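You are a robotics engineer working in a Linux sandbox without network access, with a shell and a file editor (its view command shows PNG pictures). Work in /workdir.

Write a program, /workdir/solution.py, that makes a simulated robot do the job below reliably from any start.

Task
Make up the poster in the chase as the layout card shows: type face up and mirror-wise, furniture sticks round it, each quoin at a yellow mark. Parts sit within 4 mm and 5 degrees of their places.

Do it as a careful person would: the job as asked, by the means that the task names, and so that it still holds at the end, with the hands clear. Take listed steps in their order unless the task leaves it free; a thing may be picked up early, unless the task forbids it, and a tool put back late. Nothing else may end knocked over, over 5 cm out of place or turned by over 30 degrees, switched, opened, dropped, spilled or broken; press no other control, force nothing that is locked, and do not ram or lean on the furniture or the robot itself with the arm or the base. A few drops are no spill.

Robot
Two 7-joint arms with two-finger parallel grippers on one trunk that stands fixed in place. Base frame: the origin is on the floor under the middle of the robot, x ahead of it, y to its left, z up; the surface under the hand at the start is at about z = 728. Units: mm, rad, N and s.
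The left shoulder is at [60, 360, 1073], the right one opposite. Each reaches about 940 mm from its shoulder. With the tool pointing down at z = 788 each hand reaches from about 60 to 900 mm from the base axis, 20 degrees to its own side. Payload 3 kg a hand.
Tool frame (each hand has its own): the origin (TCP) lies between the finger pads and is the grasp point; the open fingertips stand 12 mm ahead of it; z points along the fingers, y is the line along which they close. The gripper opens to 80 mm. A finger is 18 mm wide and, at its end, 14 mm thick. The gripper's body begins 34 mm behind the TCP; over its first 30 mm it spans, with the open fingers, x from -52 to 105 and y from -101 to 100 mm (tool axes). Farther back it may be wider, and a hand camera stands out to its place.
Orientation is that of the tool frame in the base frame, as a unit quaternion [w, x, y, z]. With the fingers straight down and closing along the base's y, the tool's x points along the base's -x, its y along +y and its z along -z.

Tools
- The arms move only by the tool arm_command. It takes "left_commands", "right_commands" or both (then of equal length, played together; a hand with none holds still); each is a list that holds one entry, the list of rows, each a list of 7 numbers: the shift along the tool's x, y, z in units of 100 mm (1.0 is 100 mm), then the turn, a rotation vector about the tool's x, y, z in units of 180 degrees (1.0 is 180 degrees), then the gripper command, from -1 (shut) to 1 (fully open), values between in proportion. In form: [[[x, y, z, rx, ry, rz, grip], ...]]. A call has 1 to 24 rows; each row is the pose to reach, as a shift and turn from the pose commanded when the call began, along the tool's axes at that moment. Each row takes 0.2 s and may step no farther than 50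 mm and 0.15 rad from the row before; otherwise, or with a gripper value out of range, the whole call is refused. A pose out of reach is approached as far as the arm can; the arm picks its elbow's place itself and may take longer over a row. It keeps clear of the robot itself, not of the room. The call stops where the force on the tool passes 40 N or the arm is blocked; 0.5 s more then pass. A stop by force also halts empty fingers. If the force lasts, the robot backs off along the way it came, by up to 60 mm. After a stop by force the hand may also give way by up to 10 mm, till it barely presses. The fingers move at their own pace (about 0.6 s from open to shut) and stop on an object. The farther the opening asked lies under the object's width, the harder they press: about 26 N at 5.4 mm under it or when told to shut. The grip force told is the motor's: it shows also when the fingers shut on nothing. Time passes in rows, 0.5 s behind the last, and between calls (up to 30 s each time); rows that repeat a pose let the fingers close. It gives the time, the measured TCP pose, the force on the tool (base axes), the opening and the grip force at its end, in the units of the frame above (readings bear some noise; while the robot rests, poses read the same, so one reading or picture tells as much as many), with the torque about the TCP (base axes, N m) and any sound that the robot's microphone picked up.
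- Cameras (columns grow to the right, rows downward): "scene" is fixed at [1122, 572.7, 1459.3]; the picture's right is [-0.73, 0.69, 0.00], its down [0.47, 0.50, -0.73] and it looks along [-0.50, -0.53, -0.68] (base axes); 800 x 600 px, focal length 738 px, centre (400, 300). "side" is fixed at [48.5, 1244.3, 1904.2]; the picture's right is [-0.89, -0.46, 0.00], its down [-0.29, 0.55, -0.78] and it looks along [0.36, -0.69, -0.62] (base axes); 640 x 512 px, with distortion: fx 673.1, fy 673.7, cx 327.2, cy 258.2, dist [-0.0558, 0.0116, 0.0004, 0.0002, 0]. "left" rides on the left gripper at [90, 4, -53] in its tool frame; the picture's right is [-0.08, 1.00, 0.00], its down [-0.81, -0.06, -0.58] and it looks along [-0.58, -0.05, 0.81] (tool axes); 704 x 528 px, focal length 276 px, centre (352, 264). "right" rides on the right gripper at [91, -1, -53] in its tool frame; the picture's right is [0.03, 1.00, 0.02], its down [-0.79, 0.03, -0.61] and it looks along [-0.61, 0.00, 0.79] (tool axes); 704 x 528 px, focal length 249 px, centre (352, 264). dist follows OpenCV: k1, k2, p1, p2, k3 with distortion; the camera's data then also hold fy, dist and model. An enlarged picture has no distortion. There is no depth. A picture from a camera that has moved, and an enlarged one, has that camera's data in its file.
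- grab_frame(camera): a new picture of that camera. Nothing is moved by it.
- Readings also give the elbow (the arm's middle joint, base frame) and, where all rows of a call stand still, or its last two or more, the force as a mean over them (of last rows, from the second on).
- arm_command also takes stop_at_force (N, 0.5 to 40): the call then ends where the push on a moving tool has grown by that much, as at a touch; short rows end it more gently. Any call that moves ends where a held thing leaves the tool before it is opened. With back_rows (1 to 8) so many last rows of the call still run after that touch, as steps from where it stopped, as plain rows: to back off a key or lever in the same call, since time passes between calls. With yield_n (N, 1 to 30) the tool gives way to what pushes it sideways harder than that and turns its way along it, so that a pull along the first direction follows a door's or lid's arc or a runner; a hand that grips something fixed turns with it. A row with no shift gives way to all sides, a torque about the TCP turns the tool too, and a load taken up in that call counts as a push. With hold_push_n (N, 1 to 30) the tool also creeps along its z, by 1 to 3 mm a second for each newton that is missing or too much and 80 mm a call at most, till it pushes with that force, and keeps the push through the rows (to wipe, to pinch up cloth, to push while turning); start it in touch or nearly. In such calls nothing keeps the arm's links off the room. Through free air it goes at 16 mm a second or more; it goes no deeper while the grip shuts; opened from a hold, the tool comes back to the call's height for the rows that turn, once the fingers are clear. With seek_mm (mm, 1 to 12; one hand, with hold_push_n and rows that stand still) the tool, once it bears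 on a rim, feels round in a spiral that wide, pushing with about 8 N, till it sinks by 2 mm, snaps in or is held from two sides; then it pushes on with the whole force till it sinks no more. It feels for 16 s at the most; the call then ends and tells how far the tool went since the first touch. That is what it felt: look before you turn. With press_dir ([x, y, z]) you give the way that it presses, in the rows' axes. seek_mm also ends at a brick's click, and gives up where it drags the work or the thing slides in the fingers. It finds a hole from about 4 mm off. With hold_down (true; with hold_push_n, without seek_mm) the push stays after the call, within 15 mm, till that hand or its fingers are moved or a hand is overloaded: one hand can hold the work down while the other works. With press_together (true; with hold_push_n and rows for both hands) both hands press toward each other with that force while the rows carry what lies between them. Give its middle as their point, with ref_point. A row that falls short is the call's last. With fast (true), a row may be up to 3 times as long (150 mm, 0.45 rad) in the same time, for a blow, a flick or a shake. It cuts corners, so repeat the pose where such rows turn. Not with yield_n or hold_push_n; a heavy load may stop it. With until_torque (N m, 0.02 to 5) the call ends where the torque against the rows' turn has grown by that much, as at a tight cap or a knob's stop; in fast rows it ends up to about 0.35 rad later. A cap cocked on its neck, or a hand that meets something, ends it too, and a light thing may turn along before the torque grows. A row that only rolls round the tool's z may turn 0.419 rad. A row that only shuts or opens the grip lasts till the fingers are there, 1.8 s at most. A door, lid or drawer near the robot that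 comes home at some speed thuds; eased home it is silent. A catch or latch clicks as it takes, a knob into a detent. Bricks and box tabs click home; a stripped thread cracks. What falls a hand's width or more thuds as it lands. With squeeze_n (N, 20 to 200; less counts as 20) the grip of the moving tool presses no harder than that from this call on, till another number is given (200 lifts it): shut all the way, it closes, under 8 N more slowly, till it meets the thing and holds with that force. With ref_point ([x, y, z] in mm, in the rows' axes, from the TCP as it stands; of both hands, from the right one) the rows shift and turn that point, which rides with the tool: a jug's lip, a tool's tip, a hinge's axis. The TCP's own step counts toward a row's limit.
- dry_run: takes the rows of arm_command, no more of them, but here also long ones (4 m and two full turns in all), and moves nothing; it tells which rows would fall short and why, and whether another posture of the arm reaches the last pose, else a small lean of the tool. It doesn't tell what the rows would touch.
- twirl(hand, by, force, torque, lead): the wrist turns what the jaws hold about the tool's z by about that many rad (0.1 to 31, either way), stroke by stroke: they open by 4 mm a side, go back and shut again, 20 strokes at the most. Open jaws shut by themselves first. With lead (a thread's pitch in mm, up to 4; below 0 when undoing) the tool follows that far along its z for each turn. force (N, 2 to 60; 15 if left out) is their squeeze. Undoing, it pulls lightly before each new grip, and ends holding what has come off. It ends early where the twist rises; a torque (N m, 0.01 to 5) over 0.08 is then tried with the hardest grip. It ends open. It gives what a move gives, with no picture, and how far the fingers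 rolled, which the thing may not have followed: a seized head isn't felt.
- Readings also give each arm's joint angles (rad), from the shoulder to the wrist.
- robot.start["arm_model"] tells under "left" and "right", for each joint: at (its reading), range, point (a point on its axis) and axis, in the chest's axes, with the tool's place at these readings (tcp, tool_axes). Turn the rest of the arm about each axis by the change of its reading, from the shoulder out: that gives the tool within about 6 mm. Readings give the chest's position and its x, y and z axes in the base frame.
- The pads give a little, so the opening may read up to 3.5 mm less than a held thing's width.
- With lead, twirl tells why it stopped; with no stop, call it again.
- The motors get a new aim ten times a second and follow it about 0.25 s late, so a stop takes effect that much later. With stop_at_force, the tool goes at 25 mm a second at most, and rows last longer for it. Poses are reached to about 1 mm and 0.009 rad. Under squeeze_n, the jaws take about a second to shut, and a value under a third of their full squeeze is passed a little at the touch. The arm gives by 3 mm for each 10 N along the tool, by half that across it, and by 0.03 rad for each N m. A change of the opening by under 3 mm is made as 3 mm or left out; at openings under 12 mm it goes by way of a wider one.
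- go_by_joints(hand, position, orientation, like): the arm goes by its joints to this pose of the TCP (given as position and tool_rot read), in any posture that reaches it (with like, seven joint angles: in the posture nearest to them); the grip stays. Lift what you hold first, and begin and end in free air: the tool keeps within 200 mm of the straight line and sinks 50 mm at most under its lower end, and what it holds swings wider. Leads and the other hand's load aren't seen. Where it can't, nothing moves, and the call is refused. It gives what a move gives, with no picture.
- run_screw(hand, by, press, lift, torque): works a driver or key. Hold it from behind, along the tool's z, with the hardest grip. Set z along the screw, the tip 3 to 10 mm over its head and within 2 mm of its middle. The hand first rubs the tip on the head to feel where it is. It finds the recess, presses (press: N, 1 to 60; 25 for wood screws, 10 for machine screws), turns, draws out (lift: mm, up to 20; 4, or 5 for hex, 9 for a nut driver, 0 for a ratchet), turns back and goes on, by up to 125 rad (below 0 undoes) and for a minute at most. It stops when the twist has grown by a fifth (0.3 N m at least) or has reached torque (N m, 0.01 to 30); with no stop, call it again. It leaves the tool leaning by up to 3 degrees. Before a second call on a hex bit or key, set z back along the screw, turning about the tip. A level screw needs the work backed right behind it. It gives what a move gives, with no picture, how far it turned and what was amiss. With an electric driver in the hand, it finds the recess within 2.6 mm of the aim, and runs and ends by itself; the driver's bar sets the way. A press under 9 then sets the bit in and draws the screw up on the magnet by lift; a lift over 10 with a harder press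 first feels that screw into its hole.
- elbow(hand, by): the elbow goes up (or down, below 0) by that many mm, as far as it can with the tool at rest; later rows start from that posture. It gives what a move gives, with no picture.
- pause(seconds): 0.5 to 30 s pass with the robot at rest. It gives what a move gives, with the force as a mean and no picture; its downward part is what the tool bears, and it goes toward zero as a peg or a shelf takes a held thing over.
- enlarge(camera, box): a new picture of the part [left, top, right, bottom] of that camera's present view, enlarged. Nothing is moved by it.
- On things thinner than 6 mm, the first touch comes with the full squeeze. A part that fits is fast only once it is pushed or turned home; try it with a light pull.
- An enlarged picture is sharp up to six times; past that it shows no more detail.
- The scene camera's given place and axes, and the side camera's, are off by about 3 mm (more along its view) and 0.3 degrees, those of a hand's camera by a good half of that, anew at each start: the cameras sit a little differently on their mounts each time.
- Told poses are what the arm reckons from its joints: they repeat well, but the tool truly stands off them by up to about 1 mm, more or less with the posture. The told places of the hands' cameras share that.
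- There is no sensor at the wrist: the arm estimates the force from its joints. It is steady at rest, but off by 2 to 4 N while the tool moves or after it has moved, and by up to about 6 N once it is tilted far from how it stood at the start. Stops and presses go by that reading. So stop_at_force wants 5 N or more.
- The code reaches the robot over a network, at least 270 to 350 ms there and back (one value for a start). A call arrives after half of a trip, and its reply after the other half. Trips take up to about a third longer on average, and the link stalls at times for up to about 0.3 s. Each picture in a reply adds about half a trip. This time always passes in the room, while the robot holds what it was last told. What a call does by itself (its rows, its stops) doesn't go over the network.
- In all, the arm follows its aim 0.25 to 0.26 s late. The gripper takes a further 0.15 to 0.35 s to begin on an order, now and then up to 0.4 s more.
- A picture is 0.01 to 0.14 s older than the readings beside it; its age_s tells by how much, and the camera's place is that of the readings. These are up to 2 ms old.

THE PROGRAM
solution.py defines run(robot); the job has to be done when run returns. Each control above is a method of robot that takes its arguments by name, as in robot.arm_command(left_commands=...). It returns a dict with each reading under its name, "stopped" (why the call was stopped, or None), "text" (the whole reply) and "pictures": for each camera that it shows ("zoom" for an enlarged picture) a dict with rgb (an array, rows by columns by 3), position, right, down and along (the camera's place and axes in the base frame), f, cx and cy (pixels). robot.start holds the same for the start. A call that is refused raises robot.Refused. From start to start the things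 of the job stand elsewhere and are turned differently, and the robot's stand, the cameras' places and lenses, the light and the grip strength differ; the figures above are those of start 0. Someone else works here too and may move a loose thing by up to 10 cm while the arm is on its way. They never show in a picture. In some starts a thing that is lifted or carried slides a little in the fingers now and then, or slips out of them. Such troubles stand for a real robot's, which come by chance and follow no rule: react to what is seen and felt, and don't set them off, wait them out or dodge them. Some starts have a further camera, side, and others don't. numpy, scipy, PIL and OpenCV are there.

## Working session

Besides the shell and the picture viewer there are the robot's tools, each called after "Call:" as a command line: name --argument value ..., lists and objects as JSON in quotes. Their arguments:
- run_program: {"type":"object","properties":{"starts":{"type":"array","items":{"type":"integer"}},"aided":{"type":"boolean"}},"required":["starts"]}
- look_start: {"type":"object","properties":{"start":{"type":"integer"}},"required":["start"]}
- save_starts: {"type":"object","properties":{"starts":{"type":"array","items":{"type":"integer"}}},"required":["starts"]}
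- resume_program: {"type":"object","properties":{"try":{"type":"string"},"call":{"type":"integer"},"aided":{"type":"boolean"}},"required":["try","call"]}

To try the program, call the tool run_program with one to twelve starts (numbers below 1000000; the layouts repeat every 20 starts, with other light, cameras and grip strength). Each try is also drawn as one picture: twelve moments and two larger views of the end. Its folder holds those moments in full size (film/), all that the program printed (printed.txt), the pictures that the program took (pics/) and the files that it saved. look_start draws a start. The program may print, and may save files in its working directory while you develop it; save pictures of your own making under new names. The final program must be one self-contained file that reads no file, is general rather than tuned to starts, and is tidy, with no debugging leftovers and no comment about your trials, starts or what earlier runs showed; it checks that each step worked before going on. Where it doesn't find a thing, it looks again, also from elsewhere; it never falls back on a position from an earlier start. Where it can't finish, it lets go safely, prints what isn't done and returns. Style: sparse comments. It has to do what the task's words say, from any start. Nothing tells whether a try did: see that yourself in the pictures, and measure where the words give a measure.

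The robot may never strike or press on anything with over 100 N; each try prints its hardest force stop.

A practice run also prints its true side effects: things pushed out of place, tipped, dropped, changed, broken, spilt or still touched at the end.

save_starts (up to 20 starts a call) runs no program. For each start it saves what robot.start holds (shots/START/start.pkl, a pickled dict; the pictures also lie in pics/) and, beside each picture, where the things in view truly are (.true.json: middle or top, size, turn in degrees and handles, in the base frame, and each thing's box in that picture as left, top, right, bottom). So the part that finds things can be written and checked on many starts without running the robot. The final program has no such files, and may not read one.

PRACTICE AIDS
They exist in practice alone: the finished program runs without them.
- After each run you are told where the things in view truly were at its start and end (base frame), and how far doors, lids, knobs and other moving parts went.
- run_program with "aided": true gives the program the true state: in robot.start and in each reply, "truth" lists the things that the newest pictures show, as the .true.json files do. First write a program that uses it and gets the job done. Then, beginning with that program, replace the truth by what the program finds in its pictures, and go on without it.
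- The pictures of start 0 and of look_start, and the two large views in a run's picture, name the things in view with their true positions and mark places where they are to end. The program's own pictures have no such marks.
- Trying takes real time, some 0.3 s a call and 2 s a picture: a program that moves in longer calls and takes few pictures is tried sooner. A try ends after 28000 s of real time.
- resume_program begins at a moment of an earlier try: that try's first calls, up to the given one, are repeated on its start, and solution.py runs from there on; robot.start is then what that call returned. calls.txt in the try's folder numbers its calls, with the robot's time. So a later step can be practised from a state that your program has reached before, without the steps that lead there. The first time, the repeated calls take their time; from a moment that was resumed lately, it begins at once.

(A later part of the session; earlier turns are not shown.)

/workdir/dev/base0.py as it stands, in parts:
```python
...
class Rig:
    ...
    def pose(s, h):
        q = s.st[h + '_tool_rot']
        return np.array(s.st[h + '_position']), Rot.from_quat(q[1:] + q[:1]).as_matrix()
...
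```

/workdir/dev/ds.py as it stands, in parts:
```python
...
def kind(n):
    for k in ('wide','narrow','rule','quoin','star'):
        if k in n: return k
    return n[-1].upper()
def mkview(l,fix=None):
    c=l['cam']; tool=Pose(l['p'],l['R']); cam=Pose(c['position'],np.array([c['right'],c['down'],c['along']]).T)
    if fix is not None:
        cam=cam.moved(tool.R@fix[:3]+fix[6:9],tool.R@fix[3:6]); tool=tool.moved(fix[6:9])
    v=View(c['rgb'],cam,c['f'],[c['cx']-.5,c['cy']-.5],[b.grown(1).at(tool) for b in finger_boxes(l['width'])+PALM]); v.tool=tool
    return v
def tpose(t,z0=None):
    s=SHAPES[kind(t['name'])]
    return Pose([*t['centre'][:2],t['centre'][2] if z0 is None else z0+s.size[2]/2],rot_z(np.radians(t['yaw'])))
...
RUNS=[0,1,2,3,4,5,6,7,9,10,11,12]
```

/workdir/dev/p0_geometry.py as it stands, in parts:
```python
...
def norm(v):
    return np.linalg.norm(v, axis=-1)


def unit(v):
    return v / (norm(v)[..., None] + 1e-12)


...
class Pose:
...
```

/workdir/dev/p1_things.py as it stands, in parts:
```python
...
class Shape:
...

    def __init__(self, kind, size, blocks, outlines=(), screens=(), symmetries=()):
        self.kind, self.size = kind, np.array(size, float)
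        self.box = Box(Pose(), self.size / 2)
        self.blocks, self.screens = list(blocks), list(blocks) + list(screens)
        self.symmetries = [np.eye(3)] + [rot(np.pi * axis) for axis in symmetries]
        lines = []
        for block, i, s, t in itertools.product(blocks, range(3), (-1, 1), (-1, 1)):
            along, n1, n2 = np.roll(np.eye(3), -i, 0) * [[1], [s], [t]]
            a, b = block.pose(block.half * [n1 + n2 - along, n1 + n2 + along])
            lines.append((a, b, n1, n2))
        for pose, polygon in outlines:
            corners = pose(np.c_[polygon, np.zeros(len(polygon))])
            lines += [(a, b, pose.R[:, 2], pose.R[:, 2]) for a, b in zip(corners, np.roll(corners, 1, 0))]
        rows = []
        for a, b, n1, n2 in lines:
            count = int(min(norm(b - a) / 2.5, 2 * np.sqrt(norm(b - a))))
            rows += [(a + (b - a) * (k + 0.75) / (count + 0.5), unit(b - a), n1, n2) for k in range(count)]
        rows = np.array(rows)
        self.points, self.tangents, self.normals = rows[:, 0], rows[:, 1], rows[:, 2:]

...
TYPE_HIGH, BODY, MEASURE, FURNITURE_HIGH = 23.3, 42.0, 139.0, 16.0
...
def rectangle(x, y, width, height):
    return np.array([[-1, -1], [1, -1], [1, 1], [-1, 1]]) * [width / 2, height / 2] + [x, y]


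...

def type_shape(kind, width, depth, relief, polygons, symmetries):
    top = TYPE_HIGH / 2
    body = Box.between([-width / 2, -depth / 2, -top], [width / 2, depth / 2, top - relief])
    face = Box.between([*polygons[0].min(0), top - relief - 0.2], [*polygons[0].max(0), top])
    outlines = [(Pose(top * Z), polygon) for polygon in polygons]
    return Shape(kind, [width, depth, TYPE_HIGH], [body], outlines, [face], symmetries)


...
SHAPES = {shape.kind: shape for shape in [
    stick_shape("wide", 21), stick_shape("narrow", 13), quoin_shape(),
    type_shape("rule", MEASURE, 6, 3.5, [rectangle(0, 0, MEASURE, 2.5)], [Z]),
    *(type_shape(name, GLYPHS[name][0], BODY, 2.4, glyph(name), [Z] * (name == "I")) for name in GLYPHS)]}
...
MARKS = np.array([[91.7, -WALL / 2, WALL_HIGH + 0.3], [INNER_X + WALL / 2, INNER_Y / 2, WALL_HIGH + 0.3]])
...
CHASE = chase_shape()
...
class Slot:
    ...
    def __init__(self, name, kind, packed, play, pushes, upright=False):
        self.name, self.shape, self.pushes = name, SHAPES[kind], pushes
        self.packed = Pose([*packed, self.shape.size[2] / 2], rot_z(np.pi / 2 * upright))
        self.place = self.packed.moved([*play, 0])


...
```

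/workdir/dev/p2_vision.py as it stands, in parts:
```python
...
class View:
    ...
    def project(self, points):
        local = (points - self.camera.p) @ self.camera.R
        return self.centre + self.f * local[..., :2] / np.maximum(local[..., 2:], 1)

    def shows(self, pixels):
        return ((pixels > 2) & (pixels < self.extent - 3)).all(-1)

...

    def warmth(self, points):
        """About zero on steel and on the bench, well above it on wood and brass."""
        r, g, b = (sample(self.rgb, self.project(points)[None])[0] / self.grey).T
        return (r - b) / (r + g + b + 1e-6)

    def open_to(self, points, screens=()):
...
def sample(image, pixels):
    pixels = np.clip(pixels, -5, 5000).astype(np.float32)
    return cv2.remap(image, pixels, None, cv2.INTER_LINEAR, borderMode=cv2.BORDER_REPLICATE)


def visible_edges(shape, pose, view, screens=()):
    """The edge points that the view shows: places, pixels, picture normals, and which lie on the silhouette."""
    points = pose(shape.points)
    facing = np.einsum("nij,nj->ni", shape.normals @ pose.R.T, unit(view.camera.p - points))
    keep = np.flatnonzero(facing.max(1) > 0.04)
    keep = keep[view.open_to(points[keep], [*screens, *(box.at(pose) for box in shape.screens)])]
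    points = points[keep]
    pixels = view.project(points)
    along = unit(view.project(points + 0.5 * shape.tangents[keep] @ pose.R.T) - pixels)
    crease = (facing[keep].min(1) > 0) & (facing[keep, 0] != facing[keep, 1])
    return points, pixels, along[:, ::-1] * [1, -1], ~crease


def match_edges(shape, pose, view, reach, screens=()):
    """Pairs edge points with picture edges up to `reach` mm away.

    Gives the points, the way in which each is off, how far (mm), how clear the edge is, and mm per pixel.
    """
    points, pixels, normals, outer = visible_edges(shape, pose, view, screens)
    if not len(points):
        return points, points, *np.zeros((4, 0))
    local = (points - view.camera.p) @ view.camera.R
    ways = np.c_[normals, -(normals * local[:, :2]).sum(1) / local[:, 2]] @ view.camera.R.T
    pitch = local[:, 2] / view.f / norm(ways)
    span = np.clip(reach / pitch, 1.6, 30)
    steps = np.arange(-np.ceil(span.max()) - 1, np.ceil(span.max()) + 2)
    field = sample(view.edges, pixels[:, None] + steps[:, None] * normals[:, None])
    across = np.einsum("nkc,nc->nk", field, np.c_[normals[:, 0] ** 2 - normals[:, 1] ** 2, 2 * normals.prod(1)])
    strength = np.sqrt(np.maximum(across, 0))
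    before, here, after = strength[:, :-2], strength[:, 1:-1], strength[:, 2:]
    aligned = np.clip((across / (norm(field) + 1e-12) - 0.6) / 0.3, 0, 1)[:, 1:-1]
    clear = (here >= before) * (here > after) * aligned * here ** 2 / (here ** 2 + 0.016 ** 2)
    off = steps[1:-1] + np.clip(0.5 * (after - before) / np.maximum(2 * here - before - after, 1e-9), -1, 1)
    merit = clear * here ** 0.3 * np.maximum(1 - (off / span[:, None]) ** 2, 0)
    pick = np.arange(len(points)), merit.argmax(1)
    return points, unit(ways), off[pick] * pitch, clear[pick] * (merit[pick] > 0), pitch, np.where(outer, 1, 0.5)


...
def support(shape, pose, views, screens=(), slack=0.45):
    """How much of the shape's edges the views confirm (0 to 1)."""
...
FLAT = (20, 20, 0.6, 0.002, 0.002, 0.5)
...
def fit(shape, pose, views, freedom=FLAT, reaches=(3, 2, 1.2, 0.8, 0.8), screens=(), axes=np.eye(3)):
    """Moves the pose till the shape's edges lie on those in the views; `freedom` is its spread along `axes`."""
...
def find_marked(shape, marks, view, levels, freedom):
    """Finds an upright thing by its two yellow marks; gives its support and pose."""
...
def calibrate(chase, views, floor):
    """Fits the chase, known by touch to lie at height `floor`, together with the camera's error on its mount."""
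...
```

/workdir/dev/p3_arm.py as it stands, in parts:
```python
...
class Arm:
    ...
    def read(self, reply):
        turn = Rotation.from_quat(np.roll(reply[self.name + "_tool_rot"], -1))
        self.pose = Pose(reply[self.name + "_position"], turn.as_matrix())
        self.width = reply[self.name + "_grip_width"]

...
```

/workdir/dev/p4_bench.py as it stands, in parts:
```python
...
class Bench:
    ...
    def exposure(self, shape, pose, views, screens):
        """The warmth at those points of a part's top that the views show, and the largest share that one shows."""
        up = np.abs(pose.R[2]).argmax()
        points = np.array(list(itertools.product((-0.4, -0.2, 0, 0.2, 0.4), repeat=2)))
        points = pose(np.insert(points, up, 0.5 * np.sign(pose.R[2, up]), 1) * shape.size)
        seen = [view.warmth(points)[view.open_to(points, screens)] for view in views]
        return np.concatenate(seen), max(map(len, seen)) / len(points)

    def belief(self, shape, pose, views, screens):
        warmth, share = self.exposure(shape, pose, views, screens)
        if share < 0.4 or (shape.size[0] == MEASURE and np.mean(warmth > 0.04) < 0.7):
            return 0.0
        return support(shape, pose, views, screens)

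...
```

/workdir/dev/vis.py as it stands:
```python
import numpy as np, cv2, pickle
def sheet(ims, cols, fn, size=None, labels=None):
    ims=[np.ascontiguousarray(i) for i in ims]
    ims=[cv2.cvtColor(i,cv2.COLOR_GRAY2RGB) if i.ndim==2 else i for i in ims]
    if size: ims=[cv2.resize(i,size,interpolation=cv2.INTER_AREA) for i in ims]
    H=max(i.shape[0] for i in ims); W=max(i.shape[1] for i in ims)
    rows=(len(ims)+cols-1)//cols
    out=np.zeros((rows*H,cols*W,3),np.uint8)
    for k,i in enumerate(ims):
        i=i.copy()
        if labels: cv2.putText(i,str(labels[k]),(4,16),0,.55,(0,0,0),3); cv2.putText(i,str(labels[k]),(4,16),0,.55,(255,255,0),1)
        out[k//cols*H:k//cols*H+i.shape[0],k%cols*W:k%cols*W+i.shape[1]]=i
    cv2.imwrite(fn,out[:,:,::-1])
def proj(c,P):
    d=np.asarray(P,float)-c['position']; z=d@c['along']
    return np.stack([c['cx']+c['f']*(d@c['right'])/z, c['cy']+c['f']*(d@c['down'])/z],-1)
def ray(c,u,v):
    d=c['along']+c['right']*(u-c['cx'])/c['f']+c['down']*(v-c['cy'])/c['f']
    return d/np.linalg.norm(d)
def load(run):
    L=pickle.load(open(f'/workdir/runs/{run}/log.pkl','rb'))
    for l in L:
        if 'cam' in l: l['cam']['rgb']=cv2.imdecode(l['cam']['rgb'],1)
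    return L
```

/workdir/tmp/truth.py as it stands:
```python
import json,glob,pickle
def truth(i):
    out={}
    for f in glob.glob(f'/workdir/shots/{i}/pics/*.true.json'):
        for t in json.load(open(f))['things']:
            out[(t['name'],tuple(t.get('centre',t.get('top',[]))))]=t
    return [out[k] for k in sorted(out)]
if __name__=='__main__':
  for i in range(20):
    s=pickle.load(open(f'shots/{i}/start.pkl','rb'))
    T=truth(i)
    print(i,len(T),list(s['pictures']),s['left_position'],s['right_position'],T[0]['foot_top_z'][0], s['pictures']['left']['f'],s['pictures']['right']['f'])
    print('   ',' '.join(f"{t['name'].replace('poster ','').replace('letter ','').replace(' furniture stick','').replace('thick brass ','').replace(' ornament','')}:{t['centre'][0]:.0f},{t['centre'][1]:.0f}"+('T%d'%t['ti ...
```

View /workdir/tmp/a.png

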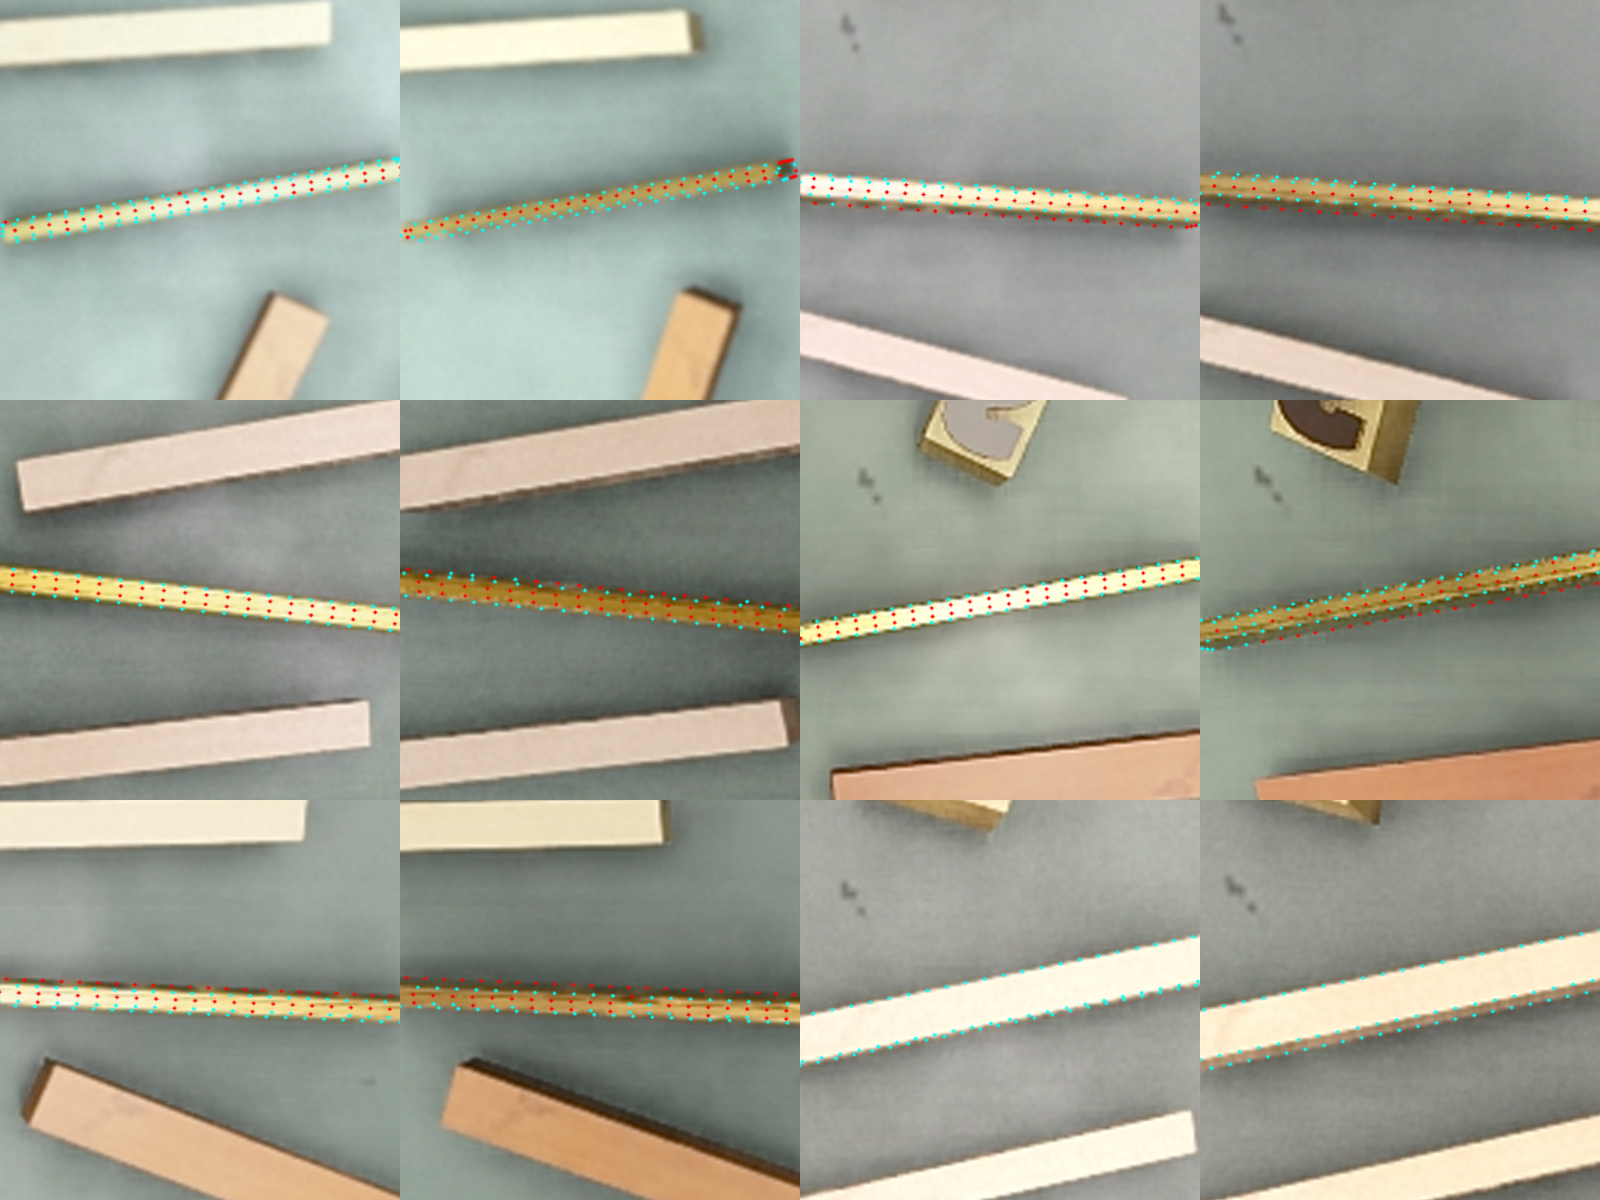

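```bash
cd /workdir && cat > tmp/v.py <<'E'
exec(open('dev/ds.py').read())
ims=[]
for r in (1,7,9):
    L=load(f'006_start{r}')
    for l in L:
        if 'rule' in l.get('name','') and l['tag'] in('pre','held2'): ims.append((255*(l['cam']['rgb']/255.)**.6).astype(np.uint8))
sheet(ims,3,'tmp/a.png',size=(560,420))
E
python3 tmp/v.py
```

```text
(no output)
```

View /workdir/tmp/a.png

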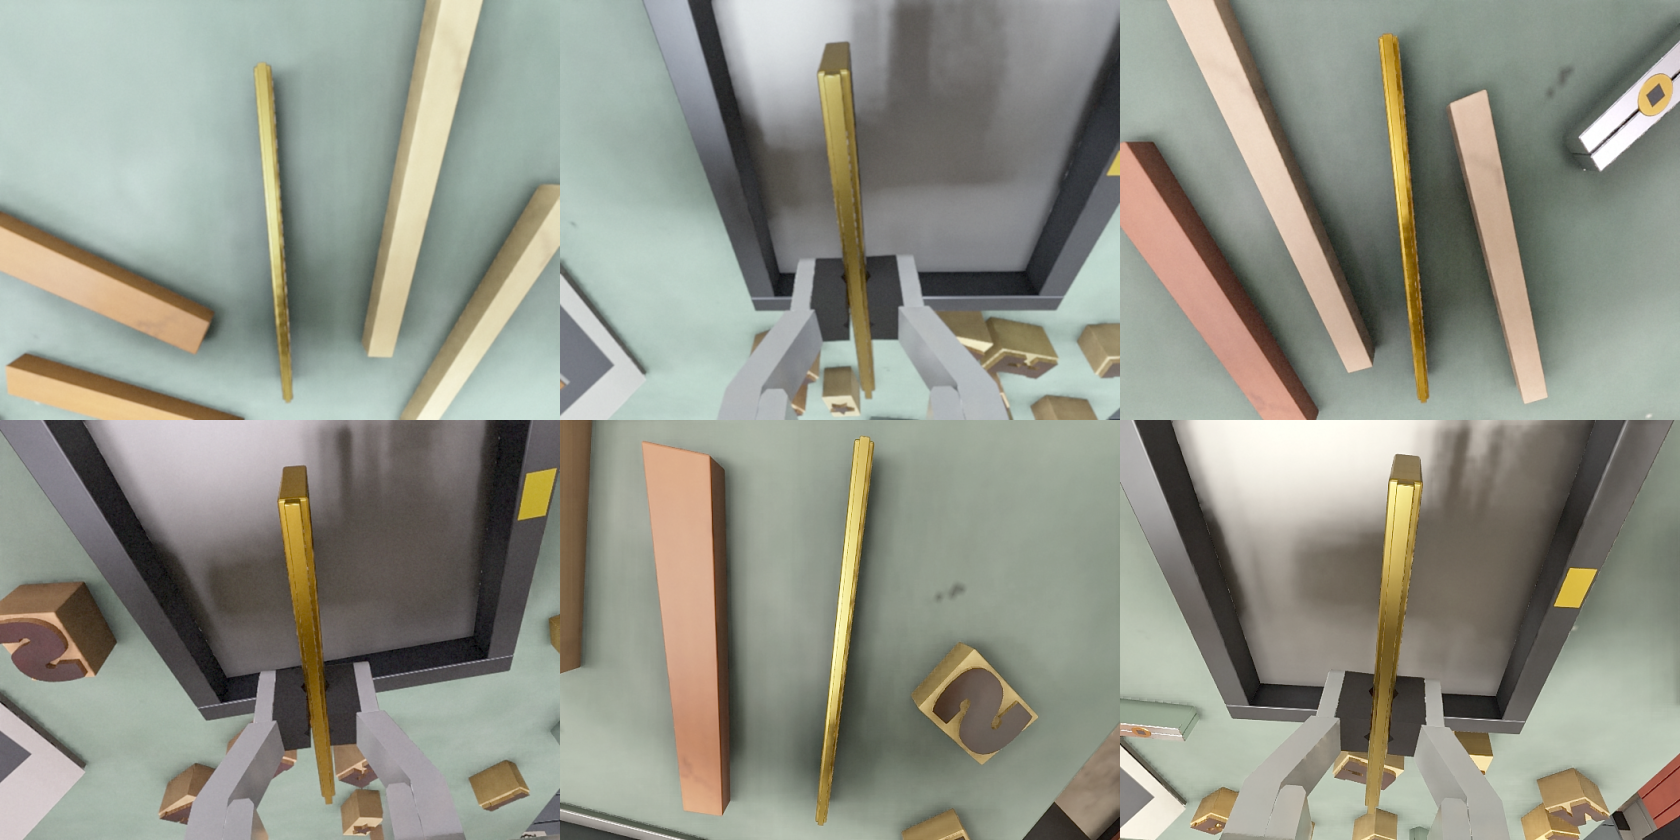

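```bash
cd /workdir && python3 - <<'E'
s=open('dev/p1_things.py').read()
s=s.replace("def __init__(self, kind, size, blocks, outlines=(), screens=(), symmetries=()):\n        self.kind, self.size = kind, np.array(size, float)","def __init__(self, kind, size, blocks, outlines=(), screens=(), symmetries=(), bevel=0):\n        self.kind, self.size, self.crease_weight = kind, np.array(size, float), 0.15 if bevel else 0.5")
s=s.replace('''            corners = pose(np.c_[polygon, np.zeros(len(polygon))])
            lines += [(a, b, pose.R[:, 2], pose.R[:, 2]) for a, b in zip(corners, np.roll(corners, 1, 0))]
''','''            corners, up = pose(np.c_[polygon, np.zeros(len(polygon))]), pose.R[:, 2]
            lines += [(a, b, up, up + bevel * np.cross(unit(a - b), up))
                      for a, b in zip(corners, np.roll(corners, 1, 0))]
''')
s=s.replace("def type_shape(kind, width, depth, relief, polygons, symmetries):","def type_shape(kind, width, depth, relief, polygons, symmetries, bevel=0):").replace("[face], symmetries)","[face], symmetries, bevel)")
s=s.replace('3.5, [rectangle(0, 0, MEASURE, 2.5)], [Z])','2.4, [rectangle(0, 0, MEASURE, 3)], [Z], 1.6)')
open('dev/p1_things.py','w').write(s)
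s=open('dev/p2_vision.py').read()
s=s.replace('''        r, g, b = (sample(self.rgb, self.project(points)[None])[0] / self.grey).T
        return (r - b) / (r + g + b + 1e-6)
''','''        colours = sample(self.rgb, self.project(points)[None])[0]
        r, g, b = (colours / self.grey).T
        return (r - b > 0.022 * (r + g + b)) | (colours[:, 0] > 245)
''').replace('''    def warmth(self, points):
        """About zero on steel and on the bench, well above it on wood and brass."""''','''    def warm(self, points):
        """Whether the points may show wood or brass, rather than steel or the bench."""''')
s=s.replace("np.where(outer, 1, 0.5)","share").replace("points, pixels, normals, outer = visible_edges","points, pixels, normals, share = visible_edges").replace("along[:, ::-1] * [1, -1], ~crease","along[:, ::-1] * [1, -1], np.where(crease, shape.crease_weight, 1)").replace("and which lie on the silhouette","and weights")
open('dev/p2_vision.py','w').write(s)
s=open('dev/p4_bench.py').read()
s=s.replace("view.warmth(","view.warm(").replace("warmth, share =","warm, share =").replace("np.mean(warmth > 0.04)","warm.mean()").replace("The warmth at those points of a part's top that the views show, and the largest share that one shows.","Which of the points seen on a part's top are warm, and the largest share of the top in one view.")
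open('dev/p4_bench.py','w').write(s)
E
cat > tmp/t6.py <<'E'
exec(open('dev/ds.py').read())
import collections
D=[]
for r in RUNS:
    L=load(f'006_start{r}'); T=truth(r); z0=T[0]['foot_top_z'][0]
    VV={h:[mkview(l) for l in L if l['tag'] in('survey','chase') and l['hand']==h] for h in ('left','right')}
    sc,ch=max((find_marked(CHASE,MARKS,v,734+np.arange(-18,19,3.),(20,20,10,.002,.002,.5)) for V in VV.values() for v in V[:2]),key=lambda p:p[0])
    cor={h:calibrate(ch,V,z0+6)[1] for h,V in VV.items()}
    for l in L:
        if l['tag'] in('pre','held1','held2'):
            me=min([x for x in l['truth'] if x['name']==l['name']] or [None],key=lambda x:x and norm(x['centre']-l['p']))
            if me and not me['tilt'] and norm(me['centre']-l['p'])<130:
                l['cor']=(cor[l['hand']].p,cor[l['hand']].R); l['me']=me; l['r']=r; l['cam']['rgb']=cv2.imencode('.png',l['cam']['rgb'])[1]; D.append(l)
        elif l['tag']=='survey' and l['hand']=='right':
            l['cor']=(cor['right'].p,cor['right'].R); l['me']=[t for t in T if 'rule' in t['name']][0]; l['name']=l['me']['name']; l['r']=r; l['cam']['rgb']=cv2.imencode('.png',l['cam']['rgb'])[1]; D.append(l)
pickle.dump(D,open('tmp/D.pkl','wb'))
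E
python3 tmp/t6.py; cat > tmp/t7.py <<'E'
exec(open('dev/ds.py').read())
import collections
D=pickle.load(open('tmp/D.pkl','rb'))
def V(l):
    l=dict(l); l['cam']=dict(l['cam'],rgb=cv2.imdecode(l['cam']['rgb'],1)); v=mkview(l); v.camera=v.camera@Pose(*l['cor']); return v
if __name__=='__main__':
  R=[(l,V(l)) for l in D if 'rule' in l['name']]
  for rel in (1.5,2,2.4,3,3.5):
    row=[]
    for w in (2.5,3,3.5,4):
        s=type_shape('rule',MEASURE,6,rel,[rectangle(0,0,MEASURE,w)],[Z],rel/(3-w/2)); s.crease_weight=.5
        row.append(np.mean([support(s,fit(s,tpose(l['me']),[v],FLAT if 'held' not in l['tag'] else (2,.5,2,.01,.05,.01),axes=tpose(l['me']).R),[v],slack=.25) for l,v in R]))
    print(rel,100*np.array(row))
  del R
  S=collections.defaultdict(list)
  for l in D:
    s=SHAPES[kind(l['name'])]; v=V(l); p0=tpose(l['me']); p=fit(s,p0,[v],FLAT if 'held' not in l['tag'] else (2,2,2,.01,.05,.03),axes=p0.R)
    S[(s.kind if len(s.kind)>1 else 'letter',l['tag'][:4])].append([support(s,p,[v]),*(l['R'].T@(p.p-p0.p))])
  for k in sorted(S): a=np.array(S[k]); print(k,len(a),np.percentile(a[:,0],[0,10,50]),a[:,1:].mean(0),a[:,1:].std(0))
E
python3 tmp/t7.py
```

```text
1.5 [71.91 74.88 72.69 70.52]
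2 [72.99 75.76 73.53 71.55]
2.4 [73.47 76.59 73.94 72.36]
3 [74.35 77.1  74.64 73.21]
3.5 [74.9  77.47 74.96 73.77]
('letter', 'held') 169 [0.   0.91 0.93] [-0.52  0.13 -0.46] [0.55 0.47 0.49]
('letter', 'pre') 92 [0.95 0.95 0.96] [-0.03  0.14  0.07] [0.45 0.49 0.33]
('narrow', 'held') 39 [0.8  0.9  0.92] [-0.2  -0.   -0.35] [0.52 0.4  0.57]
('narrow', 'pre') 20 [0.92 0.92 0.93] [ 0.1   0.03 -0.4 ] [0.59 0.4  0.22]
('quoin', 'held') 16 [0.91 0.92 0.94] [-0.56  0.23 -0.41] [0.54 0.4  0.51]
('quoin', 'pre') 11 [0.84 0.87 0.88] [-0.21  0.25  0.32] [0.55 0.45 0.14]
('rule', 'held') 20 [0.83 0.83 0.88] [-0.22  0.09  0.41] [0.53 0.6  0.53]
('rule', 'pre') 10 [0.81 0.84 0.9 ] [-0.09 -0.05  0.04] [0.51 0.18 0.04]
('rule', 'surv') 24 [0.46 0.52 0.78] [-0.67 -0.23 -0.12] [0.64 0.78 0.21]
('star', 'held') 23 [0.91 0.91 0.93] [-0.69  0.01 -0.14] [0.46 0.51 0.46]
('star', 'pre') 12 [0.94 0.94 0.95] [-0.18  0.12  0.19] [0.56 0.54 0.27]
('wide', 'held') 24 [0.91 0.92 0.94] [-0.1  -0.13 -0.1 ] [0.61 0.39 0.54]
('wide', 'pre') 16 [0.92 0.93 0.94] [ 0.15 -0.38 -0.34] [0.87 0.59 0.26]
```

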